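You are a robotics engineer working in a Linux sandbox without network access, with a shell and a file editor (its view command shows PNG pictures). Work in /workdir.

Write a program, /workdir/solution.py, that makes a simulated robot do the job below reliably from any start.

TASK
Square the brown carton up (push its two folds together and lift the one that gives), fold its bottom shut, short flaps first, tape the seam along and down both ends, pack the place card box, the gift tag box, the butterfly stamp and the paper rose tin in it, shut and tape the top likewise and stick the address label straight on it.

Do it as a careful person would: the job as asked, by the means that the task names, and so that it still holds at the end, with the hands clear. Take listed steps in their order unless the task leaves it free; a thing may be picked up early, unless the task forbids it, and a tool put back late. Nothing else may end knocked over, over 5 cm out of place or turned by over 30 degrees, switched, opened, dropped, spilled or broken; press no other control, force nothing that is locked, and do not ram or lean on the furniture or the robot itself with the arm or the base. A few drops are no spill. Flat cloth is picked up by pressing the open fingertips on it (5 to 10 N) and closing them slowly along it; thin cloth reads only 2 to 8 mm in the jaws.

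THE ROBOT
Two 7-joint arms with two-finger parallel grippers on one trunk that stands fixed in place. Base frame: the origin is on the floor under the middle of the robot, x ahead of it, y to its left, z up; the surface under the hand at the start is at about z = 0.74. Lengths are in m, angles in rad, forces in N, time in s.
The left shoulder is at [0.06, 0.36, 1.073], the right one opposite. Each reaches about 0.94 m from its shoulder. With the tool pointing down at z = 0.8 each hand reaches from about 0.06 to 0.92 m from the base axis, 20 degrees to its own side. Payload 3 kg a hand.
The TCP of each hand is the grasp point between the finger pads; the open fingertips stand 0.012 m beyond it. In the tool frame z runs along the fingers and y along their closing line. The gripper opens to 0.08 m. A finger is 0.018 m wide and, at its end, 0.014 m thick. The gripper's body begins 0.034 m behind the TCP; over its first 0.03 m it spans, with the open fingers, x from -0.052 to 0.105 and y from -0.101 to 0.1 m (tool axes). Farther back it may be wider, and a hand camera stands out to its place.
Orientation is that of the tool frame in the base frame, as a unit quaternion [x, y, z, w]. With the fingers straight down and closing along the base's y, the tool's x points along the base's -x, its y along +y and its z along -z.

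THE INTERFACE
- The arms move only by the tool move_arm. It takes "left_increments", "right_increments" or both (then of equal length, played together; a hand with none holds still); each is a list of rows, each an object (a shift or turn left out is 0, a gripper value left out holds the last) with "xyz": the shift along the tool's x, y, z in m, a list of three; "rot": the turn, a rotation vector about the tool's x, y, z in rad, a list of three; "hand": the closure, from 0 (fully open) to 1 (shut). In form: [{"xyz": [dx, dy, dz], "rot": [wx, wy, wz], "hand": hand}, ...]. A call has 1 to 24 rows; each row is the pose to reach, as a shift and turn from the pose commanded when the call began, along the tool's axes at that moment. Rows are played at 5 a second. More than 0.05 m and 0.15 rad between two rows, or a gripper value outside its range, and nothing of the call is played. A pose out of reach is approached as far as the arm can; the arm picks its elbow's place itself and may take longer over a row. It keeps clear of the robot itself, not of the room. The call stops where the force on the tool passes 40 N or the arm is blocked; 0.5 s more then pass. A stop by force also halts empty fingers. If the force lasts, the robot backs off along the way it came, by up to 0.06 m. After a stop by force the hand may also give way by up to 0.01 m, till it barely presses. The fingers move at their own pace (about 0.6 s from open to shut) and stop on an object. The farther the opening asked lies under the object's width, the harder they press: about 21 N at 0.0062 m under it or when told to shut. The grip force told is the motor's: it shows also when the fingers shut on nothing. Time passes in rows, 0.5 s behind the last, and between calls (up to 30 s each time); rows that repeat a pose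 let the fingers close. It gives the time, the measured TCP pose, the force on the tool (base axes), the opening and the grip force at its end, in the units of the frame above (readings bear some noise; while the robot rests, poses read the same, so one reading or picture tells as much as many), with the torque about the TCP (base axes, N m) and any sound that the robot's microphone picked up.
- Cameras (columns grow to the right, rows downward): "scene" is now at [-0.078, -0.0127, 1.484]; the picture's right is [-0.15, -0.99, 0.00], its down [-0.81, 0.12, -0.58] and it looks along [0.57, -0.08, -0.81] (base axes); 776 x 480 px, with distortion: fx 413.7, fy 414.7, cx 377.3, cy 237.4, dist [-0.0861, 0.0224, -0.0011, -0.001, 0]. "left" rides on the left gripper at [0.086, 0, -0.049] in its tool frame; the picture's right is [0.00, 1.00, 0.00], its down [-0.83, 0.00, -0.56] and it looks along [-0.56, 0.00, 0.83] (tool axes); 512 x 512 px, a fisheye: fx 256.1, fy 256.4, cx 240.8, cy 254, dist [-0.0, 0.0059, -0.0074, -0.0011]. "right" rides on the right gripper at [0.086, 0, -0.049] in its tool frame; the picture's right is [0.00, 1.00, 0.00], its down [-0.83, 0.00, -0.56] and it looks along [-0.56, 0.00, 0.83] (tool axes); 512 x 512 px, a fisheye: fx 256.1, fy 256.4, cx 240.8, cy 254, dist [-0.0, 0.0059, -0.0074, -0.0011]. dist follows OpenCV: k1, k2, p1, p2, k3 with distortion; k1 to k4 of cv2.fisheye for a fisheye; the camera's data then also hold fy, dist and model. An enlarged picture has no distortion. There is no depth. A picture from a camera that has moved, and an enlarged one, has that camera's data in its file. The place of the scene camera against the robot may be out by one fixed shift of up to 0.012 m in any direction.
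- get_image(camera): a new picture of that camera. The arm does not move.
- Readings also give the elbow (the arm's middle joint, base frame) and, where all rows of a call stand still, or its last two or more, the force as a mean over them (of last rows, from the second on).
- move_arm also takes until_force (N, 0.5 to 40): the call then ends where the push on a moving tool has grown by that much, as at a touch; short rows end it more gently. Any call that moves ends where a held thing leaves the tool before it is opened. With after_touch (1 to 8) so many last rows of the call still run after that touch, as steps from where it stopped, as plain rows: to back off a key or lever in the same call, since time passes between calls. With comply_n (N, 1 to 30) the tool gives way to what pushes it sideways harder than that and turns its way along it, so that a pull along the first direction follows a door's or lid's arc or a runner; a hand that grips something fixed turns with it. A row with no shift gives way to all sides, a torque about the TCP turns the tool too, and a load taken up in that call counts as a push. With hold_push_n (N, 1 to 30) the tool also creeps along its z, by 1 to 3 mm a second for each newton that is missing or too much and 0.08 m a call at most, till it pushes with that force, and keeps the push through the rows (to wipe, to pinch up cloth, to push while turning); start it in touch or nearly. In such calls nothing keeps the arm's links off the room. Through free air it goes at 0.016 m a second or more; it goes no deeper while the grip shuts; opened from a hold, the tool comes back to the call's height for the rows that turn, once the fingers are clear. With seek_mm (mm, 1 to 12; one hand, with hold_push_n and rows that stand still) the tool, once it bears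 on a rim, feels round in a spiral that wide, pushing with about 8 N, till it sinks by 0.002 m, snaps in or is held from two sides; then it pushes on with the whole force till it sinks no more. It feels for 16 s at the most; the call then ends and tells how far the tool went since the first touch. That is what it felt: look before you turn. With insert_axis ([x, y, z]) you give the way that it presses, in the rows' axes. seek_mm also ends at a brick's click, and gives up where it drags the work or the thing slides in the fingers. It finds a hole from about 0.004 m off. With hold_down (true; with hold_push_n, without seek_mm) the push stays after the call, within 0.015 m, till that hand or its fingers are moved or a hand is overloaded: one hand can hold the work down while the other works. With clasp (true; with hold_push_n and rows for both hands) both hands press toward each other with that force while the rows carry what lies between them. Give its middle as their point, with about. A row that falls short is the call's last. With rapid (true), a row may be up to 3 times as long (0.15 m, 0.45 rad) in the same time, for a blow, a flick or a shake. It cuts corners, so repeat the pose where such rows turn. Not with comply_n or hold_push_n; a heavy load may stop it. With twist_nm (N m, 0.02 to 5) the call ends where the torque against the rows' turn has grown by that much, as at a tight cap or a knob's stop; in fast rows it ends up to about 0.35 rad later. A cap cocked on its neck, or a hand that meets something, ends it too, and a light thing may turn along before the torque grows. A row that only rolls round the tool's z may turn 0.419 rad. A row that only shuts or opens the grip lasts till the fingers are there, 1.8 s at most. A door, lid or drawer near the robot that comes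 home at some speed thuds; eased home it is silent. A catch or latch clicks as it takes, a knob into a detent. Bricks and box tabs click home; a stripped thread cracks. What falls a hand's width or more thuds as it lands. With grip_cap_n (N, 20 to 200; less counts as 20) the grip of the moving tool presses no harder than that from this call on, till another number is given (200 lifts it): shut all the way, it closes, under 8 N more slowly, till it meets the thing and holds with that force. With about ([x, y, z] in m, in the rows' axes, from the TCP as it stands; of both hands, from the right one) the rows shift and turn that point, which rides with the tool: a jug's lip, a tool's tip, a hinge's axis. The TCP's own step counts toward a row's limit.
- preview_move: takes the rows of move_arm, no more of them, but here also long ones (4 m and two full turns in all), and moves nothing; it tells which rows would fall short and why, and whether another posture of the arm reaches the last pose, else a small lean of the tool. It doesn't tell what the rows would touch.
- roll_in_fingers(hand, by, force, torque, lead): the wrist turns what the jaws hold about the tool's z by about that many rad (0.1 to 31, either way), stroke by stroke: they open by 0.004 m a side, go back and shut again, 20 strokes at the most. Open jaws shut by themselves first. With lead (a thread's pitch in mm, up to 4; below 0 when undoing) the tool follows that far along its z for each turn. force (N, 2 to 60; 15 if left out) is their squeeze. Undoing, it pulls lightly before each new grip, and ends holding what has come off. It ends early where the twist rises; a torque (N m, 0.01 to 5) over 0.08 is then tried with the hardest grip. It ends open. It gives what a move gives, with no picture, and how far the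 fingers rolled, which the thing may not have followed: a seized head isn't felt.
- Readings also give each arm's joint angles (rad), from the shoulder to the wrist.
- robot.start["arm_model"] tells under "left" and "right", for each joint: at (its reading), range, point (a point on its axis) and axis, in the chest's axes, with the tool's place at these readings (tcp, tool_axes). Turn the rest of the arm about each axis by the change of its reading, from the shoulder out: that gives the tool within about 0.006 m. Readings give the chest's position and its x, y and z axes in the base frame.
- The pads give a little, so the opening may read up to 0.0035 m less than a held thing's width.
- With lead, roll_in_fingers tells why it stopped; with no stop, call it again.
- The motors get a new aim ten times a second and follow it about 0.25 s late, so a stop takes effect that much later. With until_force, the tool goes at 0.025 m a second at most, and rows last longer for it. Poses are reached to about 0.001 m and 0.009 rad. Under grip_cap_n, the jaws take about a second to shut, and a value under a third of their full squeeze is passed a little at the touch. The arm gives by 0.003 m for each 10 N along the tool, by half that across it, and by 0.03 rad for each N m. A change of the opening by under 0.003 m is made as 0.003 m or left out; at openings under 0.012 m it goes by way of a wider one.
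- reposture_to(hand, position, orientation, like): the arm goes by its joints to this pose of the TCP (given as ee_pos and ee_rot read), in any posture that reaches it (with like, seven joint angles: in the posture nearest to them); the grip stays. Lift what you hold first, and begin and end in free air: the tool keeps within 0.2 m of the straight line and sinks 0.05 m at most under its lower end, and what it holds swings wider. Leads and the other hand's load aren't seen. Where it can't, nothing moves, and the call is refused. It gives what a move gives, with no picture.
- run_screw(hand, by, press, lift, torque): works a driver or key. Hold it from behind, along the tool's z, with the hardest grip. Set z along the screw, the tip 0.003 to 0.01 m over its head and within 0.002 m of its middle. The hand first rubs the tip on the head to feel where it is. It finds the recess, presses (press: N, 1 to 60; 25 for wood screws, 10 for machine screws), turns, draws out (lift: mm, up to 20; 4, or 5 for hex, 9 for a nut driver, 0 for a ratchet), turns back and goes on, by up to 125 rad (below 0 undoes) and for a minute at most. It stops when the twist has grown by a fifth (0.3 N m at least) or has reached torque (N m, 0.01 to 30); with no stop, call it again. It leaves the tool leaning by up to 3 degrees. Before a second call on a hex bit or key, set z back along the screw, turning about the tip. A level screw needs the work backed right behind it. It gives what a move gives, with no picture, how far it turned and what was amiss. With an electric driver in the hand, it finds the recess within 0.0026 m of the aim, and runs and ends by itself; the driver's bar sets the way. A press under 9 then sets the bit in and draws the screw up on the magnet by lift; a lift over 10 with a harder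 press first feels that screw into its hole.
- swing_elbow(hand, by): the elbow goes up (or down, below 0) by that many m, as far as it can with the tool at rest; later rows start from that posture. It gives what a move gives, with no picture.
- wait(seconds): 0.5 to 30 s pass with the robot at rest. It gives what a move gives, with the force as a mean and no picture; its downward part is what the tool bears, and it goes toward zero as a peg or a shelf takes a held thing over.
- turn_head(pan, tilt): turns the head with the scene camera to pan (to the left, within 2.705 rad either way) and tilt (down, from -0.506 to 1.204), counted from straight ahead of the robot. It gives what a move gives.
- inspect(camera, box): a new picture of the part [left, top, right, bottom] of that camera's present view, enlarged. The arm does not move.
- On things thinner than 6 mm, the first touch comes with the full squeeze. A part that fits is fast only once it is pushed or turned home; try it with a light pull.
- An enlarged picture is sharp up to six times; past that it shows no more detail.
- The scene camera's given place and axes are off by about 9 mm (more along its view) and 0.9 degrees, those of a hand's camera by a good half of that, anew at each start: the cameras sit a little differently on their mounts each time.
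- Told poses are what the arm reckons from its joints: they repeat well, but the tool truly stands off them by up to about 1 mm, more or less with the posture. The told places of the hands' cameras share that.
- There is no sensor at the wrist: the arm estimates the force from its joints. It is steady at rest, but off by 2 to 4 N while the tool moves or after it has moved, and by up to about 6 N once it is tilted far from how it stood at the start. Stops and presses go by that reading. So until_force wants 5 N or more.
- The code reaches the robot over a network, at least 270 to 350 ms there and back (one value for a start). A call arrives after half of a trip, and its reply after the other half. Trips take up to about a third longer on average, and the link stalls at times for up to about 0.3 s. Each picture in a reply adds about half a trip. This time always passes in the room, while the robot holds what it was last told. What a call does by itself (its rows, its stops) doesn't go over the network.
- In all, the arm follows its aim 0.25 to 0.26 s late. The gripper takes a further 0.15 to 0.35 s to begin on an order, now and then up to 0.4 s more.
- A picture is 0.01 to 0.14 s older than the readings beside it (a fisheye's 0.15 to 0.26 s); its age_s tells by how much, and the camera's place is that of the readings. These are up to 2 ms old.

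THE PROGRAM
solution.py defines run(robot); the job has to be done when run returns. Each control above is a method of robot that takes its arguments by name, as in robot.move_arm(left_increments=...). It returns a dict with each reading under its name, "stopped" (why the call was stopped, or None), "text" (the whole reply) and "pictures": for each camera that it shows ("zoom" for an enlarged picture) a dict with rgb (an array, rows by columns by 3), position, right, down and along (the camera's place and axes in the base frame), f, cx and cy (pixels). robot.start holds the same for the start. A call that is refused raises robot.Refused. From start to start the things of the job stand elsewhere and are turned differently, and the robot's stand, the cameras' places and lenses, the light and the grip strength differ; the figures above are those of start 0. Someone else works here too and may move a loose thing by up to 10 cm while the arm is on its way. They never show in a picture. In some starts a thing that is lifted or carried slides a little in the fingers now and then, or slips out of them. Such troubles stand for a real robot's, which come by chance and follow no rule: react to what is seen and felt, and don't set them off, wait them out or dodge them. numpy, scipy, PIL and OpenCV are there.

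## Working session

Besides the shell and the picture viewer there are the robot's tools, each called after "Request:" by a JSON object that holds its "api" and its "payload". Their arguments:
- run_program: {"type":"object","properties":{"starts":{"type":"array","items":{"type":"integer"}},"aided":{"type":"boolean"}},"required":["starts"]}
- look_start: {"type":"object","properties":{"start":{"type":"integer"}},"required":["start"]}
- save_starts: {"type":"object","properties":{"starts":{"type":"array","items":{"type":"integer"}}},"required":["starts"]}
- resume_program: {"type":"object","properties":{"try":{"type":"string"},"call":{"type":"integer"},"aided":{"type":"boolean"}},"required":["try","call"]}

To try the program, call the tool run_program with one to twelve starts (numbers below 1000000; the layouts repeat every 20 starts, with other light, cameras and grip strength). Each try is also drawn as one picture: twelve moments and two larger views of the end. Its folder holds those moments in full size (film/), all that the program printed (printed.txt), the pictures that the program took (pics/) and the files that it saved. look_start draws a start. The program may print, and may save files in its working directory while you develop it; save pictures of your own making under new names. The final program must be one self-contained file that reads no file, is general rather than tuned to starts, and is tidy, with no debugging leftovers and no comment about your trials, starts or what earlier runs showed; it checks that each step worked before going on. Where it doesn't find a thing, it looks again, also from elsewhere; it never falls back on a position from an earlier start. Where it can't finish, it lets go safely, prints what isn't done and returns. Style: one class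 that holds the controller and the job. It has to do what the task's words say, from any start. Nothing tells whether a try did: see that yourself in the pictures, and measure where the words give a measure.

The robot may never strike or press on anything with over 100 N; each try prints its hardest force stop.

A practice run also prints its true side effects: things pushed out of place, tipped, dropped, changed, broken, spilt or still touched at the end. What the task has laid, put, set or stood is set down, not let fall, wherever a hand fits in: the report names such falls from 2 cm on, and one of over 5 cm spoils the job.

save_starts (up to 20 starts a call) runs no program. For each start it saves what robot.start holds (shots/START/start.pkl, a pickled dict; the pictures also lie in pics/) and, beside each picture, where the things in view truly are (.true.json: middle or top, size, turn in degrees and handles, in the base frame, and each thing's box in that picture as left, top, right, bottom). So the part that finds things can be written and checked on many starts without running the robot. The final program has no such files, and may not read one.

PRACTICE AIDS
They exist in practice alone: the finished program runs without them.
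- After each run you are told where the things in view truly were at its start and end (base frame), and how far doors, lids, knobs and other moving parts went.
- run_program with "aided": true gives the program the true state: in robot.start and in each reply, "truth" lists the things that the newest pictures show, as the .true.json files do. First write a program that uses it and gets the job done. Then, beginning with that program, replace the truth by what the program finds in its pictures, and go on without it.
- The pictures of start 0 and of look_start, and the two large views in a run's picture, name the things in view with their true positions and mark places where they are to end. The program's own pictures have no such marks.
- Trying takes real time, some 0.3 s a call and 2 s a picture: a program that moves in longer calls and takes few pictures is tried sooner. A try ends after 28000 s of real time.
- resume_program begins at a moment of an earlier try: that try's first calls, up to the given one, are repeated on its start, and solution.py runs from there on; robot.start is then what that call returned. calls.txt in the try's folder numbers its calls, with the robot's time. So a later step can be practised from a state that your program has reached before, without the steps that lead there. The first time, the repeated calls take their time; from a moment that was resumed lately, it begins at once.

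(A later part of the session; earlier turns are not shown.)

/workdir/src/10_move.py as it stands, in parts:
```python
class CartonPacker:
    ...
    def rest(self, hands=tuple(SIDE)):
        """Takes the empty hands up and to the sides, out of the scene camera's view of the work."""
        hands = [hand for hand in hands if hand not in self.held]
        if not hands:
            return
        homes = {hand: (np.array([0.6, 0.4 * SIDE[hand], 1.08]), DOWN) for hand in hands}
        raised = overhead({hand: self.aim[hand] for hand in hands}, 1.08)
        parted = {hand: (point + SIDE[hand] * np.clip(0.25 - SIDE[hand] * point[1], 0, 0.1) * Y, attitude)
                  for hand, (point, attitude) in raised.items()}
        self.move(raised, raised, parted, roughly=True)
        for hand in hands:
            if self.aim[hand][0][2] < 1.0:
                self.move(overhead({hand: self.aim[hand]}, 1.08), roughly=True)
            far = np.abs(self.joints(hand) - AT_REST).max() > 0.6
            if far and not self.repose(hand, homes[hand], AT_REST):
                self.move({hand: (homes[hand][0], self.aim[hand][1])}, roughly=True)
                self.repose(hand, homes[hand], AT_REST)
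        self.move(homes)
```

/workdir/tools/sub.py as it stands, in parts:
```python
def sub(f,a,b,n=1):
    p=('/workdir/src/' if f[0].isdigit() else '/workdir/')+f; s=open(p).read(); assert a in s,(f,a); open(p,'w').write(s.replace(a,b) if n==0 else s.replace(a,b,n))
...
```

```bash
cd /workdir; cat src/00_head*; cat src/22_find*
```

```text
"""Squares up, tapes, packs and labels a carton with two arms.

Lengths are in m and angles in degrees (joint angles in rad). A hand's pose is (position, Rotation) and a step
is {hand: pose}. A thing's place is (x, y, z, yaw), with z the level that it stands on. The carton's own frame
has y along its seam, so that x points away from the robot at a yaw of 0.
"""
import re

import cv2
import numpy as np
from scipy.ndimage import map_coordinates, median_filter
from scipy.optimize import least_squares
from scipy.spatial.transform import Rotation

X, Y, Z = np.eye(3)
SIDE = {'left': 1, 'right': -1}
OTHER = {'left': 'right', 'right': 'left'}
AXES = ('right', 'down', 'along')
TABLE = 0.74
SHOULDER = np.array([0.06, 0.36, 1.073])  # the left one
END, FLANK = 0.113, 0.078  # half the carton's length and width
BOTTOM_UP, UPRIGHT = 0.127, 0.053  # how high the middle of its walls is, standing on its flaps or on its bottom
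HINGE, LID = 0.0465, 0.053  # how far the short flaps' creases and the shut flaps' faces are from that middle
FEEDER = 0.075  # how high the label lies in its own frame
DROOP = 0.01  # how much lower the gun's handle is when the gun lies upside down
SPREAD = 44  # how far long flaps lean out after they have been bent level
TIP, TIP_EDGE, WRIST = np.array([(0, 0, 0.0123), (0.0088, 0, 0.0123), (0, 0, -0.207)])  # in the tool frame


def unit(v):
    return np.asarray(v, float) / np.linalg.norm(v)


def turn(axis, angle):
    return Rotation.from_rotvec(unit(axis) * np.radians(angle))


def heading(yaw):
    return turn(Z, yaw).apply(X)


def wrap(angle, period=360):
    return (angle + period / 2) % period - period / 2


def frame(z, x):
    """The tool frame with its fingers along z and its camera toward x."""
    z = unit(z)
    x = unit(x - z * (x @ z))
    return Rotation.from_matrix(np.c_[x, np.cross(z, x), z])


DOWN = frame(-Z, -X)


def bring(part, point, attitude):
    """The pose that brings a part of the tool to a point."""
    return np.asarray(point, float) - attitude.apply(part), attitude


def blend(pose, other, share):
    """The pose at a share of the straight way from one pose to another."""
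    spin = (pose[1].inv() * other[1]).as_rotvec()
    return pose[0] + share * (other[0] - pose[0]), pose[1] * Rotation.from_rotvec(share * spin)


def rows_through(start, steps, pace=0.045):
    """Rows that take the hands from one step through others in straight lines, by pace m at the most."""
    last, rows = start, []
    for step in steps:
        goal = {**last, **step}
        count = max(1, *(int(np.ceil(max(np.linalg.norm(goal[hand][0] - point) / pace,
                                         (attitude.inv() * goal[hand][1]).magnitude() / 0.14)))
                         for hand, (point, attitude) in last.items()))
        rows += [{hand: blend(last[hand], goal[hand], k / count) for hand in start} for k in range(1, count + 1)]
        last = rows[-1]
    return rows


def apart(place, other):
    """The distance between places, with a degree of yaw counted as 2 mm."""
    return np.linalg.norm((place - other) * (1, 1, 0, 0.002), axis=-1)


def spot(place, points):
    """Points of a thing's frame in the base frame."""
    return place[:3] + turn(Z, place[3]).apply(points)


def placed(place, step):
    """A step of a thing's frame in the base frame."""
    return {hand: (spot(place, point), turn(Z, place[3]) * attitude) for hand, (point, attitude) in step.items()}


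def course(place, steps):
    return [placed(place, step) for step in steps]


def within(place, inner):
    """A place of a thing's frame in the base frame."""
    return np.append(spot(place, inner[:3]), place[3] + inner[3])


def shifted(step, shift):
    return {hand: (point + shift, attitude) for hand, (point, attitude) in step.items()}


def backed(step, way):
    """A step drawn back along the fingers."""
    return {hand: bring(way * Z, *pose) for hand, pose in step.items()}


def wrist(hand, pose):
    """Where the wrist is from its shoulder."""
    return pose[0] + pose[1].apply(WRIST) - SHOULDER * (1, SIDE[hand], 1)


def overhead(step, height=1.05):
    """A step raised to a height, and drawn forward or inward where a wrist would be too near a shoulder."""
    raised = {}
    for hand, (point, attitude) in step.items():
        x, y, _ = wrist(hand, (point, attitude))
        clear_x, clear_y = np.sqrt(np.maximum(0.36 ** 2 - np.square([y, x]), 0))
        forward, inward = max(clear_x - x, 0), max(clear_y - SIDE[hand] * y - 2 * SHOULDER[1], 0)
        raised[hand] = (point + (forward, SIDE[hand] * inward, max(height - point[2], 0)), attitude)
    return raised


def edge(start, end, z, drop=0.0, count=8):
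    """Outline rows (point, outward normal, height of the face below) of an edge with the thing on its left."""
    (x0, y0), (x1, y1) = start, end
    normal = unit([y1 - y0, x0 - x1, 0])
    return np.array([[x0 + (x1 - x0) * t, y0 + (y1 - y0) * t, z, *normal, drop]
                     for t in (np.arange(count) + 1) / (count + 1)])


def block(x0, x1, y0, y1, z, drop=0.0, count=8):
    corners = [(x0, y0), (x1, y0), (x1, y1), (x0, y1)]
    return np.vstack([edge(corners[i - 1], corners[i], z, drop, count) for i in range(4)])


def disc(x, y, radius, z, drop=0.0, count=24):
    normals = [heading(360 * k / count) for k in range(count)]
    return np.array([[x + radius * n[0], y + radius * n[1], z, *n, drop] for n in normals])


def lying(reach, *angles):
    """Corners of the carton on its side, for each angle of its end walls. Its middle counts where it is held."""
    return [np.array([(x, y - 0.8 * up[1], 0.003 + z) + k * up for x in (-BOTTOM_UP, reach) for k in (0, 1)
                      for y, z in ((-END, 0), (END, 0), (-0.108, 0.006 * k - 0.003), (0.108, 0.006 * k - 0.003))])
            for up in (turn(X, -angle).apply(-0.15 * Y) for angle in angles)]


def standing(mid, fold, short_flaps=False):
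    """Corners of the standing carton for each shear that it may have.

    Its long flaps are folded in by an angle, and its short ones may still stand up."""
    rim = (0.0765 - 0.075 * np.sin(np.radians(fold)), 0.108, mid + 0.051 + 0.075 * np.cos(np.radians(fold)))
    corners = [rim] + [(x, y, z) for x, y in ((FLANK, 0.108), (0.073, END)) for z in (0.002, mid + 0.05)]
    if short_flaps:
        corners.append((0.072, END, mid + 0.122))
    return [np.array([(a * x, b * y + shear * a * x, z) for x, y, z in corners for a in (-1, 1) for b in (-1, 1)])
            for shear in (-0.04, 0, 0.04)]


def leaning(outline, angle):
    """An outline drawn on a sheet that rises along x at that angle."""
    rise = turn(Y, -angle)
    return np.c_[rise.apply(outline[:, :3]), rise.apply(outline[:, 3:6]), outline[:, 6]]


def handle(end):
    """The outline of the gun's handle, from its butt to where it goes out of sight."""
    return np.vstack([edge((-0.055, -0.011), (end, -0.011), 0.04, 0.022),
                      edge((end, 0.011), (-0.055, 0.011), 0.04, 0.022),
                      edge((-0.0615, 0.008), (-0.0615, -0.008), 0.039, 0.02)])


# What is looked for: its colour and its outline in its own frame.
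LOOKS = {
    'flat carton': ('brown', np.vstack([
        edge((0.127, -0.26), (0.127, -0.04), 0.011, 0.008, 9), edge((0.127, -0.04), (0.127, 0.11), 0.004, 0.004, 6),
        edge((-0.127, 0.11), (-0.127, -0.11), 0.006, 0.006, 9), edge((-0.125, -0.11), (-0.125, -0.26), 0.009, 0.005, 6),
        edge((0.05, 0.111), (-0.05, 0.111), 0.008, 0.008, 10),
        edge((-0.05, -0.261), (0.05, -0.261), 0.012, 0.008, 10)])),
    'gun': ('red', np.vstack([handle(0.07), disc(0.1268, 0.026, 0.036, 0.054)])),
    'upturned gun': ('red', leaning(np.vstack([handle(0.04), disc(0.1268, -0.026, 0.036, 0.053, count=36)[22:33]]), 5.5)
                     - DROOP * np.eye(7)[2]),
    'label': ('light', np.vstack([
        edge((-0.025, -0.038), (0.057, -0.038), 0.075), edge((0.057, -0.038), (0.057, 0.038), 0.075),
        edge((0.057, 0.038), (-0.025, 0.038), 0.075)])),
    'laid label': ('light', block(-0.057, 0.057, -0.038, 0.038, FEEDER)),
    'feeder': ('dark', block(-0.039, 0.079, -0.06, 0.06, 0.075, 0.075)),
    'board': ('dark', block(-0.095, 0.095, -0.13, 0.13, 0.006, 0.006)),
    'table edge': ('light', edge((0, 0.4), (0, -0.4), 0, count=40)),
    'wall': ('dark', edge((0.4, 0), (-0.25, 0), 0, count=50)),
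    'leaflet': ('brown', leaning(np.vstack([
        disc(0.049, 0.104, 0.04, 0, count=12), block(0.006, 0.079, -0.146, -0.049, 0, count=3)]
        + [disc(0.138, y, 0.036, 0, count=10) for y in (0.15, 0.05, -0.05)]), 67)),
    'place card box': ('purple', block(-0.05, 0.05, -0.0275, 0.0275, 0.032, 0.032)),
    'gift tag box': ('green', block(-0.0425, 0.0425, -0.025, 0.025, 0.028, 0.028)),
    'butterfly stamp': ('brown', block(-0.025, 0.025, -0.025, 0.025, 0.026, 0.022)),
    'paper rose tin': ('pink', disc(0, 0, 0.026, 0.032, 0.032)),
    'finger pads': ('dark', np.vstack([
        edge((0.0063, 0.041), (0.0063, 0.051), 0.0123, count=5),
        edge((-0.0055, 0.04), (0.0063, 0.04), 0.0123, count=5),
        edge((0.0063, -0.051), (0.0063, -0.041), 0.0123, count=5),
        edge((0.0063, -0.04), (-0.0055, -0.04), 0.0123, count=5)])),
}
# By how much each may be turned from where it is expected, and the least share of its outline that has to show.
SEARCH = {'flat carton': (40, 0.3), 'carton': (30, 0.38), 'gun': (35, 0.45), 'upturned gun': (35, 0.45),
          'label': (15, 0.6), 'laid label': (30, 0.4), 'feeder': (45, 0.35), 'board': (90, 0.35),
          'table edge': (15, 0.4), 'leaflet': (25, 0.15), 'place card box': (90, 0.35), 'gift tag box': (90, 0.22),
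          'butterfly stamp': (45, 0.4), 'paper rose tin': (0, 0.35)}
# Hue (degrees from red toward yellow) and the saturation from which a pixel counts fully.
HUES = {'brown': (31, 0.35), 'red': (0, 0.45), 'purple': (-94, 0.13), 'green': (90, 0.16), 'pink': (-24, 0.25)}

# What is packed, in order: its length, width and height.
GOODS = {'place card box': (0.1, 0.055, 0.032), 'gift tag box': (0.085, 0.05, 0.028),
         'butterfly stamp': (0.05, 0.05, 0.026), 'paper rose tin': (0.052, 0.052, 0.032)}

LOOKS.update({f'tipped {name}': (LOOKS[name][0], block(-a / 2, a / 2, -c / 2, c / 2, 0.94 * b, 0.9 * b))
              for name, (a, b, c) in GOODS.items()})
SEARCH.update({f'tipped {name}': (90, 0.22) for name in GOODS})

# How each is packed: the hand's pitch, where it grips along the thing, and the thing's x and z in the carton.
# The hand fits in on the middle line only, and the short flaps swing in beside it, so the things are stacked.
STOWAGE = {'place card box': (30, 0.014, -0.012, 0.003), 'gift tag box': (25, 0, -0.012, 0.035),
           'butterfly stamp': (25, 0, -0.04, 0.063), 'paper rose tin': (10, 0, 0.016, 0.063)}

# How the carton is clasped for each quarter turn: its extent (x from, x to, z from, z to) about the middle of its
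# walls, the point (x, z) on the end walls that is held, and the roll of the hands at the start.
STAND_UP = ((-0.127, 0.127, -0.078, 0.078), (-0.018, 0.045), -45)
LAY_DOWN = ((-0.078, 0.078, -0.127, 0.053), (-0.045, 0.018), -45)
SET_UPRIGHT = ((-0.127, 0.053, -0.078, 0.078), (-0.052, 0.046), -90)
# The hand's tilt and grasp point, in the gun's frame, at which the palm keeps the heavy nose from sinking.
GUN_HELD = (34.2, (0.057, 0, 0.0378))
GUN_SPAN = 0.31  # how far from its shoulder the wrist has to be for that
HANDLE = 0.022
HANG = 40  # how far from plumb the pads' friction holds a gun that hangs by its butt
ROLLER, NOSE, BUTT = np.array([(0.2357, -0.0314, 0.029), (0.247, 0, 0), (-0.045, 0, 0.029)])
# The label's place in the carton's frame: along the seam, in the middle of the front flap, by then the far one.
LABEL_PLACE = np.array([0.038, 0, UPRIGHT + LID - FEEDER, 90])

# The joint angles at rest, from the shoulder out, and the leeway at a limit over which its strain falls to a third.
AT_REST = (-1.58, 0.59, 1.7, 2.04, -0.62, 1.26, 0.37)
LEEWAY = 0.1

# The room that things take, as blocks (x from, x to, y from, y to, height) in their own frames.
BULK = {
    'gun': [(-0.063, 0.08, -0.012, 0.012, 0.044), (0.075, 0.179, 0.004, 0.048, 0.058),
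            (0.09, 0.164, -0.012, 0.064, 0.058), (0.105, 0.149, -0.026, 0.078, 0.058),
            (0.16, 0.247, -0.044, 0.0, 0.056)],
    'flat carton': [(-0.127, 0.127, -0.26, 0.11, 0.012)],
    'carton': [(-FLANK, FLANK, -END, END, 0.22)],
    'open carton': [(-0.13, 0.13, -0.108, 0.108, 0.157), (-FLANK, FLANK, -0.117, 0.117, 0.177)],
    'site': [(-x, x, -y, y, 0) for x, y in ((0.137, 0.05), (0.1, 0.1), (0.05, 0.137))],
    'feeder': [(-0.057, 0.079, -0.06, 0.06, 0.077)],
    'board': [(-0.095, 0.095, -0.13, 0.13, 0.006)],
    'table edge': [(-1, 0, -1, 1, 0)],
    'leaflet': [(0.014 * k, 0.2, -0.21, 0.21, 0.033 * (k + 1)) for k in range(8)],
    **{name: [(-a / 2, a / 2, -b / 2, b / 2, c)] for name, (a, b, c) in GOODS.items()},
}
GUN_FOOT = np.vstack([block(*part[:4], 0, count=3) for part in BULK['gun']])
# The hand and the wrist as balls (x, y, z, radius) in the tool frame.
HAND = np.array([(0, y, 0, 0.012) for y in (-0.025, 0.025)]
                + [(0, y, z, 0.026) for y in (-0.08, -0.04, 0, 0.04, 0.08) for z in (-0.057, -0.084)]
                + [(-0.036, 0, -0.055, 0.018), (0.09, 0, -0.065, 0.023)]
                + [(0, y, -0.128, 0.028) for y in (-0.075, -0.05, 0.05, 0.075)]
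                + [(0, 0, -z, 0.045) for z in (0.13, 0.17, 0.21, 0.25)])


    def look(self, camera, near=None):
        """A picture with its camera's place put right; the scene camera's is enlarged if a place is given."""
        if near is None:
            picture = dict(self.call('get_image', camera=camera)['pictures'][camera])
        else:
            columns, rows = self.project(self.scene, near[:3] + 0.1 * Z)
            height, width = self.scene['rgb'].shape[:2]
            left, top = int(np.clip(columns - 150, 0, width - 300)), int(np.clip(rows - 110, 0, height - 220))
            box = [left, top, left + 300, top + 220]
            picture = dict(self.call('inspect', camera=camera, box=box)['pictures']['zoom'])
        shift, spin = self.mounts[camera]
        picture['position'] = picture['position'] + (self.pose(camera)[1].apply(shift) if camera in SIDE else shift)
        picture.update({axis: spin.apply(picture[axis]) for axis in AXES})
        if camera not in self.whites:
            self.whites[camera] = self.white_of(picture)
        picture['white'] = self.whites[camera]
        if camera == 'scene' and near is None:
            self.scene = picture
        return picture

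    def silhouette(self, picture, corners):
        """The outline that the carton shows in a picture if it has these corners."""
        place, rows = self.places['carton'], []
        eye = turn(Z, -place[3]).apply(picture['position'] - place[:3])
        pixels = np.float32(self.project(picture, spot(place, corners)).T)
        ring = corners[cv2.convexHull(pixels, returnPoints=False).ravel()]
        for start, end in zip(ring, np.roll(ring, -1, axis=0)):
            normal = unit(np.cross(end - start, start - eye))
            normal *= np.sign(normal @ (start - corners.mean(0)))
            count = int(np.linalg.norm(end - start) / 0.012)
            rows += [[*point, *normal, 0] for point in np.linspace(start, end, count + 2)[1:-1]]
        return 'brown', np.array(rows)

    def see(self, name, picture, reach=0.12, shown=1.0):
        """Finds a thing near where it was, else within reach of there. Tells whether it shows.

        shown is the share of it that is expected to be in view."""
        turned, least = SEARCH[name]
        looks = [self.silhouette(picture, shape) for shape in self.shapes] if name == 'carton' else [LOOKS[name]]

        def near(place):
            return max((self.fit(picture, look, place, (0.015, 0.015, 0, min(turned, 8)), 0.005) for look in looks),
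                       key=lambda fitted: fitted[1])

        place, score = near(self.places[name])
        if score < 0.65 or apart(place, self.places[name]) > 0.014:
            look = looks[len(looks) // 2]
            step = 0.005 + 0.045 * np.hypot(look[1][:, 0], look[1][:, 1]).max()
            other, better = near(self.fit(picture, look, self.places[name], (reach, reach, 0, turned), step)[0])
            if better > score + 0.03:
                place, score = other, better
        if score >= least * shown:
            self.places[name] = place
        return score >= least * shown

    def view(self, hand, name):
        """The step from which a hand's camera looks down on a thing."""
        middle = spot(self.places[name], LOOKS[name][1][:, :3].mean(0) if name in LOOKS else (0, 0, 0))
        return {hand: (np.array([max(middle[0] + 0.03, 0.42), middle[1], 0.94 if name in LOOKS else 1.1]), DOWN)}

    def find(self, name):
        """Finds a thing with the scene camera, and failing that with the hands drawn aside or from above."""
        if self.see(name, self.look('scene', self.places[name])):
            return self.places[name]
        self.rest()
        if not self.see(name, self.look('scene'), 0.2):
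            hand = 'left' if self.places[name][1] > 0.05 else 'right'
            self.move(shifted(self.view(hand, name), 0.12 * Z))
            shows = self.see(name, self.look(hand), 0.2)
            self.rest()
            if not shows:
                raise RuntimeError(f'the {name} is not to be seen')
        return self.places[name]

    def lie(self, picture, reach, step):
        """Finds the stray thing within reach, on the table or on the board. Returns the look that fits how it lies."""
        fits = {name: self.fit(picture, LOOKS[name], self.places[self.stray],
                               (reach, reach, 0, 180 if self.stray == 'gun' else turned), step)
                for name, (turned, _) in SEARCH.items() if name.endswith(self.stray)}
        name = max(fits, key=lambda name: fits[name][1])
        place = self.places[name] = self.places[self.stray] = fits[name][0]
        on_board = self.room(np.array([(0, 0, -0.01, 0)]), place[None], ['board'])[0] < 0
        place[2] = TABLE + BULK['board'][0][4] * on_board
        return name

    def find_stray(self):
        """Finds what has slipped out of a hand and puts it right, so that it can be gripped again."""
        name = self.lie(self.look('scene'), 0.25, 0.012 if self.stray == 'gun' else 0.008)
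        if self.room(self.beads(LOOKS[name][1]), self.find(name)[None], ['table edge'])[0] < -0.15:
            raise RuntimeError(f'the {name} has fallen off the table')
        if self.stray == 'gun':
            self.right_gun(name)
        else:
            self.lay_flat(name)
        self.stray = None

    def calibrate_hand(self, hand, earlier):
        """Finds how a hand's camera sits on its mount from the open fingers' pads, which stay dark in two pictures."""
        picture, (point, attitude) = self.look(hand), self.pose(hand)
        picture['rgb'] = np.maximum(picture['rgb'], earlier['rgb'])
        picture.update({axis: attitude.inv().apply(picture[axis]) for axis in AXES},
                       position=attitude.inv().apply(picture['position'] - point))
        place, score = self.fit(picture, LOOKS['finger pads'], np.zeros(4), (0.014, 0.011, 0.014, 0), 0.001)
        if score < 0.6:
            raise RuntimeError(f'the {hand} finger pads do not show')
        self.mounts[hand] = (self.mounts[hand][0] - place[:3], Rotation.identity())

    def calibrate_scene(self, names):
        """Shifts and turns the scene camera until it shows these things where the hands' cameras found them."""
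        picture, true, shown = self.look('scene'), [], []
        for name in names:
            place, score = self.fit(picture, LOOKS[name], self.places[name], (0.04, 0.04, 0, 3), 0.005)
            if score >= SEARCH[name][1]:
                points = LOOKS[name][1][::4, :3] if name not in GOODS else [(0, 0, GOODS[name][2])] * 3
                true.append(spot(self.places[name], points))
                shown.append(self.project(picture, spot(place, points)))

        def misses(mount):
            moved = {**picture, **{axis: Rotation.from_rotvec(mount[3:]).apply(picture[axis]) for axis in AXES},
                     'position': picture['position'] + mount[:3]}
            return np.append(self.project(moved, np.vstack(true)) - np.hstack(shown), mount / 0.012)

        mount = least_squares(misses, np.zeros(6), x_scale=0.01, loss='soft_l1').x
        self.mounts['scene'] = (mount[:3], Rotation.from_rotvec(mount[3:]))

    def sweep(self):
        """Finds all things in one picture of the scene, each where it belongs beside the flat carton."""
        picture, missing = self.look('scene'), []
        self.places['flat carton'] = np.array([0.5, 0.1, TABLE, 0])
        for name, beside, offset, reach in (
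                ('flat carton', 'flat carton', (0, 0, 0), 0.3), ('gun', 'flat carton', (-0.05, -0.38, 0), 0.2),
                ('feeder', 'flat carton', (0, -0.56, 0), 0.22), ('board', 'flat carton', (0.07, 0.33, 0), 0.2),
                ('leaflet', 'flat carton', (0.24, -0.05, 0), 0.16), ('table edge', 'flat carton', (-0.17, 0, 0), 0.1),
                *((name, 'board', (0, 0, 0.006), 0.2) for name in GOODS)):
            self.places[name] = np.append(self.places[beside][:3] + offset, 0)
            if not self.see(name, picture, reach):
                missing.append(name)
        self.places['label'] = max((self.fit(picture, LOOKS['label'], self.places['feeder'] + (0, 0, 0, quarter),
                                             (0.02, 0.02, 0, 12), 0.005) for quarter in (-90, 0, 90)),
                                   key=lambda found: found[1])[0]
        return missing

    def survey(self):
        """Finds all things from afar, measures them from close by and calibrates the cameras."""
        self.call('turn_head', pan=0.0, tilt=0.95)
        self.rest()
        missing = self.sweep()
        for name in missing:
            self.find(name)
        earlier = {hand: self.look(hand) for hand in SIDE}
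        views = {**self.view('left', 'board'), **self.view('right', 'gun')}
        self.move({hand: (np.append(point[:2], 1.08), DOWN) for hand, (point, _) in views.items()}, views, gap=0.08)
        measured = []
        for hand, names in (('left', ('board', *GOODS)), ('right', ('gun', 'label'))):
            self.calibrate_hand(hand, earlier[hand])
            picture = self.look(hand)
            measured += [name for name in names if self.see(name, picture, 0.12)]
        self.move(shifted(views, 0.1 * Z), self.view('right', 'flat carton'))
        if self.see('flat carton', self.look('right')):
            measured.append('flat carton')
        self.rest()
        self.calibrate_scene(measured)
        picture = self.look('scene')
        for name in set(self.places) - set(measured):
            self.see(name, picture, 0.04)
        self.places['feeder'] = self.places['label']
        beyond = (0.6, self.places['feeder'][1] - 0.42, TABLE, 0)
        self.wall = self.fit(picture, LOOKS['wall'], beyond, (0, 0.13, 0, 2), 0.005)[0][1]
        self.gun_home = self.gun_left = self.places['gun']
```

```bash
cd /workdir; grep -n "def " src/30_poses.py src/40_carton.py; sed -n '/def play/,/def make_room/p' src/40_carton.py | head -70; sed -n '/def at_goods/,/^$/p;/def at_butt/,/^$/p;/def hanging/,/^$/p;/def on_handle/,/^$/p;/def at_gun/,/^$/p' src/30_poses.py; cat dev/x35.py; cat tools/build.py
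```

```text
src/30_poses.py:4:    def inward(hand, point, tilt, roll=0):
src/30_poses.py:9:    def on_flat(self, height):
src/30_poses.py:14:    def at_folds(self, angle, squeeze, right_tilt=8, left_angle=0, left_tilt=8, shift=0):
src/30_poses.py:20:    def raising(self):
src/30_poses.py:26:    def overbending(self):
src/30_poses.py:32:    def squaring(self):
src/30_poses.py:36:    def clasp(self, hold, angle, gap, lift=0.0):
src/30_poses.py:46:    def at_short_flaps(hinge, angle, radius, tilt, face=1):
src/30_poses.py:59:    def at_long_flaps(hinge, angle, radius, tilt, face=1):
src/30_poses.py:70:    def beside_long_flaps(hinge, spread):
src/30_poses.py:77:    def at_corners(diagonal, height, gap):
src/30_poses.py:86:    def on_seam(top):
src/30_poses.py:90:    def at_gun(tilt, point):
src/30_poses.py:95:    def on_handle():
src/30_poses.py:100:    def at_butt(facing, angle=0):
src/30_poses.py:106:    def hanging(facing, lean):
src/30_poses.py:111:    def at_goods(name):
src/30_poses.py:117:    def at_label(hand, along, height):
src/30_poses.py:125:    def on_label(hand, along, height, tilt=0):
src/30_poses.py:129:    def with_roller(self, along, height, lean):
src/40_carton.py:3:    def play(self, place, *steps, **options):
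src/40_carton.py:6:    def hover(self, place, step, height, gap, onward=()):
src/40_carton.py:17:    def approach(self, name, step, height, gap, onward=()):
src/40_carton.py:32:    def squaring_place(self, things, tolerance=0.0):
src/40_carton.py:50:    def make_room(self):
src/40_carton.py:58:    def slide_flat(self, tolerance):
src/40_carton.py:74:    def squeeze(self, place):
src/40_carton.py:78:    def open_folds(self):
src/40_carton.py:100:    def square_up(self):
src/40_carton.py:114:    def leave(self, place, shapes, doubt=0.014):
src/40_carton.py:121:    def station(self, mid, *steps):
src/40_carton.py:140:    def roll_over(self, hold, goal, shapes):
src/40_carton.py:142:        def rolling(start):
src/40_carton.py:160:    def stand_up(self):
src/40_carton.py:167:    def lay_down(self):
src/40_carton.py:178:    def set_upright(self):
src/40_carton.py:182:    def turn_on(self, mid, diagonal, yaw, onward):
src/40_carton.py:186:        def turning(start):
src/40_carton.py:204:    def fold_short_flaps(self, hinge, most):
src/40_carton.py:216:    def fold_long_flaps(self, hinge, spread):
src/40_carton.py:230:    def fold_flaps(self, mid, spread):
src/40_carton.py:238:    def spread_flaps(self):
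    def play(self, place, *steps, **options):
        return self.move(*course(place, steps), **options)

    def hover(self, place, step, height, gap, onward=()):
        """Comes down to some way above a step, in a posture in which the arms can take it and the onward ones."""
        goal = placed(place, shifted(step, height * Z))
        aloft = max([1.05] + [TABLE + corners[:, 2].max() + 0.11 for corners in self.shapes])
        above = overhead(goal, aloft)
        self.rise(goal, aloft)
        for hand in goal:
            steps = [other for other in (goal, placed(place, step), *onward) if hand in other]
            self.prepare(hand, above[hand], [*steps, overhead(steps[-1])])
        self.move(above, above, goal, gap=gap)

    def approach(self, name, step, height, gap, onward=()):
        """Hovers over a thing and looks whether it is still there; if not, finds it anew and comes again."""
        hidden = False
        for _ in range(4):
            place = self.places[name]
            self.hover(place, step, height, gap, onward)
            shows = self.see(name, self.look('scene', place), shown=0.5)
            if apart(self.places[name], place) < 0.014 and (shows or hidden):
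                self.places[name] = place
                return place
            self.rest()
            self.places[name] = place
            hidden = apart(self.find(name), place) < 0.014
        raise RuntimeError(f'the {name} does not stay in one place')

    def squaring_place(self, things, tolerance=0.0):
        """Where the hands have most room and reach to square the carton up, and that room.

        It is the carton's own place if that nearly does."""
        place = self.places['flat carton']
        places = self.grid(place, np.arange(-10, 11) * 0.01, np.arange(-16, 17) * 0.005, np.arange(-9, 10) * 5)
        hands = self.swept(self.squaring())
        whole, walls = block(*BULK['flat carton'][0][:4], 0, count=10), block(-0.07, 0.07, -0.26, 0.11, 0, count=3)
        room = np.min([self.room(hands, places, things), self.room_to_slide(whole, place, places, things),
                       self.room(self.beads(walls), places, ['table edge'])], axis=0)
        strain = (np.maximum(np.abs(places[:, 3] - 4) - 14, 0) / 500
                  + np.maximum(np.abs(places[:, 0] - 0.51) - 0.09, 0) / 4
                  + self.cramp([shifted(self.clasp(STAND_UP, 0, 0.03), -0.08 * Y)], places, 0.36) / 4)
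        way = apart(places, place)
        merit = np.minimum(room, 0.013) - strain - 0.03 * way
        best = way.argmin() if merit[way.argmin()] > merit.max() - tolerance else merit.argmax()
        return places[best], room[best]

    def make_room(self):
    def at_gun(tilt, point):
        """The right hand on the gun's handle, its camera toward the nose."""
        return {'right': (np.array(point, float), turn(Y, -tilt) * frame(-Z, X))}

    def on_handle():
        """The right hand on the top of the gun's handle, where it passes over the label feeder, leaning forward."""
        return {'right': (np.array([0.043, 0, 0.0475]), turn(Y, 15) * DOWN)}

    def at_butt(facing, angle=0):
        """The right hand on the butt of a gun raised about its nose, the camera toward that (1) or away (-1)."""
        lean = np.interp(angle, (0, 40), (0 if facing > 0 else -18, HANG))
        return {'right': (NOSE + turn(Y, angle).apply(BUTT - NOSE), turn(Y, -lean) * frame(-Z, facing * X))}

    def hanging(facing, lean):
        """The right hand high over the gun's place, the gun hanging from it by its butt."""
        return {'right': (BUTT + (0.1, 0, 0.36), turn(Y, -lean) * frame(-Z, facing * X))}

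    def at_goods(name):
        """The left hand across a thing, pitched so that its camera stays above the carton's wall."""
        pitch, along, _, _ = STOWAGE[name]
        return {'left': (np.array([along, 0, GOODS[name][2] - 0.003]), turn(Y, -pitch) * frame(-Z, X))}


def EXTRA(s):
    s.held = {'right': 'label'}
    print('joints', s.joints('right'), s.pose('right')[0], s.pose('right')[1].as_quat())
    print(s.attempt(s.lay_label))
"""build.py final | build.py FIRST LAST [-v names] [-r run] [-x extra.py]"""
import sys,glob,base64,pickle,zlib
src=''.join(open(f).read() for f in sorted(glob.glob('/workdir/src/*.py'))); a=sys.argv[1:]
if a[0]!='final':
    opt=lambda k: a[a.index(k)+1] if k in a else None
    first,last=int(a[0]),int(a[1]); saved=None
    if opt('-r'):
        d=glob.glob('/workdir/runs/%s*'%opt('-r'))[0]; f=glob.glob(d+'/**/state_%s.pkl'%(opt('-s') or first),recursive=True)[0]; st=pickle.load(open(f,'rb'))
        import numpy as np
        st[0].setdefault('arms',pickle.load(open(d+'/joints.pkl','rb'))[1] if glob.glob(d+'/joints.pkl') else pickle.load(open('/workdir/shots/0/start.pkl','rb'))['arm_model'])
        if st[0].get('scene'): st[0]['scene']['rgb']=np.zeros((*st[0]['scene']['rgb'].shape[:2],0),np.uint8)
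        saved=base64.b64encode(pickle.dumps(st)).decode(); print('resume',d.split('/')[-1],'call',st[1])
    src+='\nFIRST,LAST,VERBOSE,SAVED=%r\n'%((first,last,(opt('-v') or '').split(','),saved),)+open('/workdir/dev/harness.py').read()
    src+=open(opt('-x')).read() if opt('-x') else '\ndef EXTRA(s): pass\n'
open('/workdir/solution.py','w').write(src); compile(src,'solution.py','exec')
```

```bash
cd /workdir; python3 - <<'E'
exec(open('/workdir/tools/sub.py').read())
sub('10_move.py','''        """Takes the empty hands up and to the sides, out of the scene camera's view of the work."""
        hands = [hand for hand in hands if hand not in self.held]
''','''        """Takes the hands that hold at most the label up and aside, out of the scene camera's view of the work."""
        hands = [hand for hand in hands if self.held.get(hand) in (None, 'label')]
''')
E
python3 tools/build.py 13 13 -r 099 -v lay_label,P,Q -x dev/x35.py; cat tools/sub.py; cat dev/harness.py | head -120
```

```text
resume 099_start219 call 616
def sub(f,a,b,n=1):
    p=('/workdir/src/' if f[0].isdigit() else '/workdir/')+f; s=open(p).read(); assert a in s,(f,a); open(p,'w').write(s.replace(a,b) if n==0 else s.replace(a,b,n))
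def between(f,a,b,new):
    p=('/workdir/src/' if f[0].isdigit() else '/workdir/')+f; s=open(p).read(); i=s.index(a); j=s.index(b,i+1) if b else len(s); open(p,'w').write(s[:i]+new+s[j:])


# ======================= practice harness =======================
import pickle, base64, traceback, sys
np.set_printoptions(precision=3, suppress=True, linewidth=200)
import builtins
LOG = open('log.txt', 'w', buffering=1)
def print(*a, **k): builtins.print(*a, file=LOG, **k)


class Dev(CartonPacker):
    calls = 0
    elbow = 0
    last = None
    truth = {}
    rel = {}

    def prepare(self, hand, pose, steps, **k):
        self.leeways = []; n = Dev.calls; super().prepare(hand, pose, steps, **k)
        now = np.array([self.state[hand + '_joint angles']]); a = self.leeways[0]; fr = [f.name for f in traceback.extract_stack() if f.name not in ('hover', 'approach', 'prepare', 'grasp', 'grasp_gun')][-1]
        b = self.strain(hand, now, self.aim[hand], [{hand: pose}, *steps])[0] if Dev.calls > n else a
        if b > 1.0 or 'P' in VERBOSE and Dev.calls > n: print('  #%d STRAIN' % Dev.calls, fr, hand, '%.2f -> %.2f (best %.2f)' % (a, b, min(self.leeways[:2])), now[0].round(1))

    def strain(self, *a):
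        r = super().strain(*a); self.leeways.append(r.min(initial=9)); return r

    def call(self, control, **k):
        Dev.calls += 1
        before = {h: (list(self.state[h + '_joint angles']), self.aim[h][0].copy(), self.aim[h][1].as_quat()) for h in SIDE}; t0 = self.state['time_s']
        r = super().call(control, **k)
        self.note(control, k, before, t0, r)
        for t in r.get('truth') or []:
            self.truth[t['name']] = t
        for h, n in self.held.items():
            m = {'gun': 'red parcel tape gun', 'label': 'address label'}.get(n, n)
            if n != 'label' and any(t['name'] == m for t in r.get('truth') or []) and control != 'get_image' and control != 'inspect':
                t = self.truth[m]; p, R = self.pose(h)
                rel = np.r_[R.inv().apply(np.array(t['centre']) - p), R.inv().apply(np.array(t['handles'][0]) - p) if n == 'gun' else []] * 1e3
                old = Dev.rel.get(h)
                if old is None or old[0] != n or np.abs(rel - old[1]).max() > 2.5:
                    print('  #%d INHAND' % Dev.calls, n, np.round(rel), 'tilt', t['tilt'], 'gap %.4f' % self.gap(h), traceback.extract_stack()[-4].name); Dev.rel[h] = (n, rel)
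        for h in SIDE:
            if h not in self.held: Dev.rel.pop(h, None)
        if 'right_elbow' in r and r['right_elbow'][1] < (self.wall or -0.72) + 0.04 and r['right_elbow'][1] < Dev.elbow - 0.005:
            Dev.elbow = r['right_elbow'][1]; print('  #%d ELBOW' % Dev.calls, np.round(r['right_elbow'], 3), [f.name + ':%d' % f.lineno for f in traceback.extract_stack()[-6:-2]])
        if control == 'preview_move' and 'every row' not in r['text']: print('  #%d PREVIEW' % Dev.calls, list(k), [f.name for f in traceback.extract_stack()[-6:-3]], r['text'][22:160].replace('\n', ' '))
        if r.get('stopped') and 'set_down' not in [f.name for f in traceback.extract_stack()]: print('  #%d STOP' % Dev.calls, r['stopped'][:120], [f.name for f in traceback.extract_stack()[-5:-1]])
        if VERBOSE and control in ('move_arm', 'reposture_to'):
            fr = [f for f in traceback.extract_stack() if f.name not in ('call', 'move', 'play', 'shift', 'grip', 'rise', 'press', 'repose', 'hover', 'rest', 'roll', 'fold')][-1]
            if fr.name in VERBOSE and not (self.last == (fr.lineno, tuple(np.round(self.force('right') / 3))) and fr.name == 'stroke') and not any(f.name in ('rest', 'hover') for f in traceback.extract_stack()):
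                print('  #%d %s:%d' % (Dev.calls, fr.name, fr.lineno), *[h[0] + str(np.round(self.force(h), 1)) + ' %.3f' % self.gap(h) for h in SIDE if h + '_increments' in k or k.get('hand') == h], self.folds() if 'F' in VERBOSE else '', self.gun() if 'G' in VERBOSE and self.held.get('right') == 'gun' else '', *([np.round(self.state[h + '_joint angles'], 1) for h in SIDE if h + '_increments' in k or k.get('hand') == h] if 'Q' in VERBOSE else []))
            self.last = (fr.lineno, tuple(np.round(self.force('right') / 3)))
        return r

    jlog = []

    def note(self, control, k, before, t0, r):
        if control in ('move_arm', 'reposture_to', 'preview_move', 'swing_elbow'):
            Dev.jlog.append(dict(n=Dev.calls, control=control, k=k, before=before, dt=self.state['time_s'] - t0, stopped=r.get('stopped'), text=r.get('text', '')[:300] if control == 'preview_move' else '',
                                 after={h: (list(self.state[h + '_joint angles']), *[np.array(self.state[h + e]) for e in ('_ee_pos', '_ee_rot', '_elbow', '_force')]) for h in SIDE},
                                 stack=[f.name for f in traceback.extract_stack()[-10:-2]]))

    def repose(self, hand, pose, like):
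        before = {h: (list(self.state[h + '_joint angles']), self.aim[h][0].copy(), self.aim[h][1].as_quat()) for h in SIDE}; t0 = self.state['time_s']
        Dev.calls += 1; rp = self.robot; me = self
        class Spy:
            Refused = rp.Refused
            def reposture_to(s, **k):
                try: return rp.reposture_to(**k)
                except rp.Refused as e: me.why = str(e); raise
        self.robot = Spy()
        try: ok = super().repose(hand, pose, like)
        finally: self.robot = rp
        self.note('reposture_to', dict(hand=hand, like=list(like), ok=ok), before, t0, {})
        fr = [f.name for f in traceback.extract_stack()]
        if not ok: print('  #%d repose' % Dev.calls, hand, fr[-4:-2], np.round(like, 1), self.why[:110])
        return ok

    def folds(self):
        return ' '.join(sorted(''.join(w[0] for w in n.split()[2:]) + '%d' % t['now'] for n, t in self.truth.items() if n.startswith('brown carton') and 'now' in t and abs(t['now']) >= 1 and 'left wall' not in n and 'back wall' not in n))

    def gun(self):
        t = self.truth['red parcel tape gun']; p, R = self.pose('right'); h = np.array(t['handles'][0]); d = R.inv().apply(np.array(t['centre']) - h)
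        beta = np.degrees(np.arctan2(d[2], d[0])); q = turn(Y, beta).apply(R.inv().apply(p - h))
        return 'gun beta %.1f side %.1f a %.1f b %.1f c %.1f' % (beta, d[1] * 1e3, q[0] * 1e3, q[1] * 1e3, -q[2] * 1e3)

    def true_place(self, n):
        m = {'flat carton': 'brown carton', 'carton': 'brown carton', 'gun': 'red parcel tape gun', 'upturned gun': 'red parcel tape gun', 'label': 'address label', 'laid label': 'address label', 'feeder': 'address label', 'board': 'order board', 'leaflet': 'carton leaflet'}.get(n, n)
        if m not in self.truth: return None
        t = self.truth[m]; c = np.array(t['centre']); y = t['yaw']
        if 'gun' in n: c = np.array(t['handles'][0])
        if n in ('flat carton', 'label', 'laid label', 'feeder', 'leaflet', 'carton') or 'box' in n: y += 90
        if n == 'leaflet': c = c - heading(y) * 0.0965
        if n == 'carton' and 'brown carton back wall' in self.truth:
            c = (c + self.truth['brown carton back wall']['centre']) / 2
        return np.r_[c, y]

    def err(self, n):
        t = self.true_place(n)
        if t is None: return ''
        e = self.places[n] - t
        return '%s %.1f %.1f %.1f' % (n[:6], e[0] * 1e3, e[1] * 1e3, 0 if 'tin' in n else wrap(e[3], 90 if 'stamp' in n or n == 'carton' else 180))

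    def fit(self, *a, **k):
        r = super().fit(*a, **k); self.scores = getattr(self, 'scores', []) + [r[1]]; return r

    def see(self, name, picture, *a, **k):
        old = self.places[name]; self.scores = []; ok = super().see(name, picture, *a, **k)
        if 'S' in VERBOSE or name == 'laid label' or (not ok and name != 'label'): print('  #%d see' % Dev.calls, name, ok, 'score %.2f' % max(self.scores), 'moved', np.round((self.places[name] - old)[[0, 1, 3]] * (1e3, 1e3, 1), 1), 'err', self.err(name))
        elif apart(self.places[name], old) > 0.025 and 'survey' not in [f.name for f in traceback.extract_stack()]: print('  #%d MOVED' % Dev.calls, name, np.round((self.places[name] - old)[[0, 1, 3]] * (1e3, 1e3, 1), 1), 'err', self.err(name), [f.name for f in traceback.extract_stack()[-5:-1]])
        return ok

    def taped(self, top):
        ok = super().taped(top); print('  #%d taped' % Dev.calls, ok, self.err('carton')); return ok

    def recover(self, trouble):
        print('TROUBLE at call', Dev.calls, 't %.0f' % self.state['time_s'], [f.name + ':%d' % f.lineno for f in traceback.extract_tb(trouble.__traceback__)[1:]])
        for h in SIDE: print('TROUBLE', h, self.pose(h)[0], self.force(h), np.round(self.state[h + '_joint angles'], 2))
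        self.look('scene'); Dev.calls += 0
        return super().recover(trouble)
```

Request:
{"api": "resume_program", "payload": {"try": "098_start219", "call": 542, "aided": true}}

```text
start 219: the program ran to its end; ended at 1247 s after 36 calls; force stops 0; side effects: oc label is still touched; picture: runs/101_start219/film.png
truly, at the start (base frame, m): brown carton middle [0.356, 0.149, 0.742], turned -85.0 degrees; place card box middle [0.442, 0.388, 0.762], turned 100.0 degrees; brown carton inside top [0.312, 0.146, 0.818], turned -85.0 degrees; gift tag box middle [0.423, 0.48, 0.76], turned 100.0 degrees; butterfly stamp middle [0.572, 0.41, 0.759], turned 105.0 degrees; paper rose tin middle [0.556, 0.502, 0.762], turned 100.0 degrees; address label middle [0.468, -0.418, 0.815], turned -94.0 degrees; carton leaflet middle [0.722, 0.074, 0.873], turned -83.0 degrees; brown carton back top flap middle [0.457, 0.008, 0.751], turned to 0.0 degrees (shut 90.0, open 0.0); order board middle [0.495, 0.444, 0.743], turned 100.0 degrees; brown carton back wall middle [0.369, 0.0, 0.751], turned to 178.0 degrees (shut 90.0, open 0.0); brown carton front top flap middle [0.445, 0.157, 0.742], turned to 0.0 degrees (shut 90.0, open 0.0); brown carton left top flap middle [0.438, 0.192, 0.748], turned to 0.0 degrees (shut 90.0, open 0.0); brown carton left wall middle [0.353, 0.184, 0.748], turned to 2.0 degrees (shut 90.0, open 0.0); red parcel tape gun middle [0.402, -0.231, 0.769], turned 0.0 degrees; brown carton back bottom flap middle [0.28, -0.008, 0.751], turned to 0.0 degrees (shut 90.0, open 0.0)
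truly, at the end (base frame, m): brown carton middle [0.502, 0.12, 0.792], turned -108.0 degrees; address label middle [0.563, -0.191, 1.022], turned -72.0 degrees; red parcel tape gun middle [0.401, -0.229, 0.769], turned 1.0 degrees; label feeder middle [0.494, -0.42, 0.777], turned -94.0 degrees; brown carton left top flap middle [0.453, 0.21, 0.839], turned to 90.4 degrees (shut 90.0, open 0.0); brown carton right top flap middle [0.404, 0.071, 0.838], turned to 91.4 degrees (shut 90.0, open 0.0); brown carton left wall middle [0.463, 0.247, 0.792], turned to 87.5 degrees (shut 90.0, open 0.0); brown carton right wall middle [0.394, 0.034, 0.792], turned to 87.5 degrees (shut 90.0, open 0.0); order board middle [0.495, 0.444, 0.743], turned 100.0 degrees; carton leaflet middle [0.722, 0.074, 0.873], turned -83.0 degrees; brown carton front top flap middle [0.466, 0.132, 0.843], turned to 90.3 degrees (shut 90.0, open 0.0); brown carton back top flap middle [0.391, 0.15, 0.843], turned to 90.3 degrees (shut 90.0, open 0.0)
truly, parts that move: brown carton back top flap turns from 90 (shut) to 0 (open) degrees: 0 at the start, 0 to 90.3 on the way, 90.3 at the end; brown carton back wall turns from 90 (shut) to 0 (open) degrees: 178 at the start, 92.5 to 178 on the way, 92.5 at the end; brown carton front top flap turns from 90 (shut) to 0 (open) degrees: 0 at the start, 0 to 90.3 on the way, 90.3 at the end; brown carton left top flap turns from 90 (shut) to 0 (open) degrees: 0 at the start, 0 to 90.4 on the way, 90.4 at the end; brown carton left wall turns from 90 (shut) to 0 (open) degrees: 2 at the start, 2 to 87.5 on the way, 87.5 at the end; brown carton back bottom flap turns from 90 (shut) to 0 (open) degrees: 0 at the start, 0 to 0 on the way, 0 at the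 end; brown carton right top flap turns from 90 (shut) to 0 (open) degrees: 91.4 at the start, 91.4 to 91.4 on the way, 91.4 at the end; brown carton right wall turns from 90 (shut) to 0 (open) degrees: 87.5 at the start, 87.5 to 87.5 on the way, 87.5 at the end
```

```bash
cd /workdir; cut -c1-260 runs/101*/log.txt | head -70; cat runs/101*/printed.txt | tail -5
```

```text
joints [[-1.29  -0.164  0.988  2.218 -2.569 -0.466  0.923]] [ 0.536 -0.416  1.05 ] [-0.653  0.695 -0.222  0.204]
  #617 repose right ['hover', 'prepare'] [-0.5  0.8  1.5  2.1 -1.1  0.5 -1.3] it found no way there; nothing moved
  #618 repose right ['hover', 'prepare'] [-0.5  0.5  1.3  2.2 -0.5  0.3 -1.7] it found no way there; nothing moved
  #619 repose right ['hover', 'prepare'] [-0.3  0.3  1.2  2.2  0.   0.3 -2.1] it found no way there; nothing moved
  #620 repose right ['hover', 'prepare'] [ 0.2  0.1  0.7  2.2  0.5  0.3 -2.4] it found no way there; nothing moved
  #621 repose right ['hover', 'prepare'] [ 0.7  0.1  0.2  2.2  0.6  0.3 -2.5] it found no way there; nothing moved
  #622 repose right ['hover', 'prepare'] [ 1.3  0.1 -0.4  2.2  0.8  0.4 -2.6] it found no way there; nothing moved
  #623 repose right ['hover', 'prepare'] [-1.5 -0.2  2.4  2.1  0.9  0.4 -2.6] it found no way there; nothing moved
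  #624 repose right ['hover', 'prepare'] [-0.5  1.5  1.8  2.1 -1.6  1.1 -1.2] it found no way there; nothing moved
  #625 repose right ['hover', 'prepare'] [ 1.8  0.2 -1.   2.1  0.9  0.5 -2.7] it found no way there; nothing moved
  #626 repose right ['hover', 'prepare'] [ 2.6 -1.1 -1.6  2.1 -1.3  0.7 -1.2] it found no way there; nothing moved
  #627 repose right ['hover', 'prepare'] [-1.  -0.4  1.8  2.1  1.2  0.6 -2.8] it found no way there; nothing moved
  #628 repose right ['hover', 'prepare'] [-2.7 -0.1 -2.7  2.2  0.6  0.3 -2.5] it found no way there; nothing moved
  #629 repose right ['hover', 'prepare'] [ 2.2  0.6 -1.5  2.1  1.4  0.8 -2.9] it found no way there; nothing moved
  #630 repose right ['hover', 'prepare'] [ 2.7 -1.6 -1.3  2.1 -1.7  1.2 -1.2] it found no way there; nothing moved
  #631 repose right ['hover', 'prepare'] [ 2.6 -0.6 -1.8  2.2 -0.8  0.4 -1.5] it found no way there; nothing moved
  #632 repose right ['hover', 'prepare'] [ 2.8 -0.3 -1.9  2.2 -0.2  0.3 -1.9] it found no way there; nothing moved
  #632 STRAIN lay_label right 9.00 -> 9.90 (best 0.00) [-1.3 -0.2  1.   2.2 -2.6 -0.5  0.9]
TROUBLE at call 633 t 1227 ['lay_label:1543', 'approach:970', 'hover:963', 'move:353']
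TROUBLE left [0.6  0.4  1.08] [ 1.2 -0.2 -1. ] [-1.58  0.56  1.7   2.04 -0.6   1.25  0.36]
TROUBLE right [0.473 0.068 1.05 ] [ 1.2 -1.2  0.9] [ 0.4   0.32  0.32  1.71 -2.87 -0.57  0.95]
Trouble: the right hand fell short of its pose.
  #637 repose right ['recover', 'let_go'] [-1.6  0.6  1.7  2.  -0.6  1.3  0.4] it found no way there; nothing moved
  #639 repose right ['recover', 'let_go'] [-1.6  0.6  1.7  2.  -0.6  1.3  0.4] it found no way there; nothing moved
Trouble in letting go: the left hand fell short of its pose.
  #643 repose right ['recover', 'let_go'] [-1.6  0.6  1.7  2.  -0.6  1.3  0.4] it found no way there; nothing moved
  #645 repose right ['recover', 'let_go'] [-1.6  0.6  1.7  2.  -0.6  1.3  0.4] it found no way there; nothing moved
Trouble in letting go: the left hand fell short of its pose.
  #649 repose right ['recover', 'let_go'] [-1.6  0.6  1.7  2.  -0.6  1.3  0.4] it found no way there; nothing moved
  #651 repose right ['recover', 'let_go'] [-1.6  0.6  1.7  2.  -0.6  1.3  0.4] it found no way there; nothing moved
Trouble in letting go: the left hand fell short of its pose.
False
```

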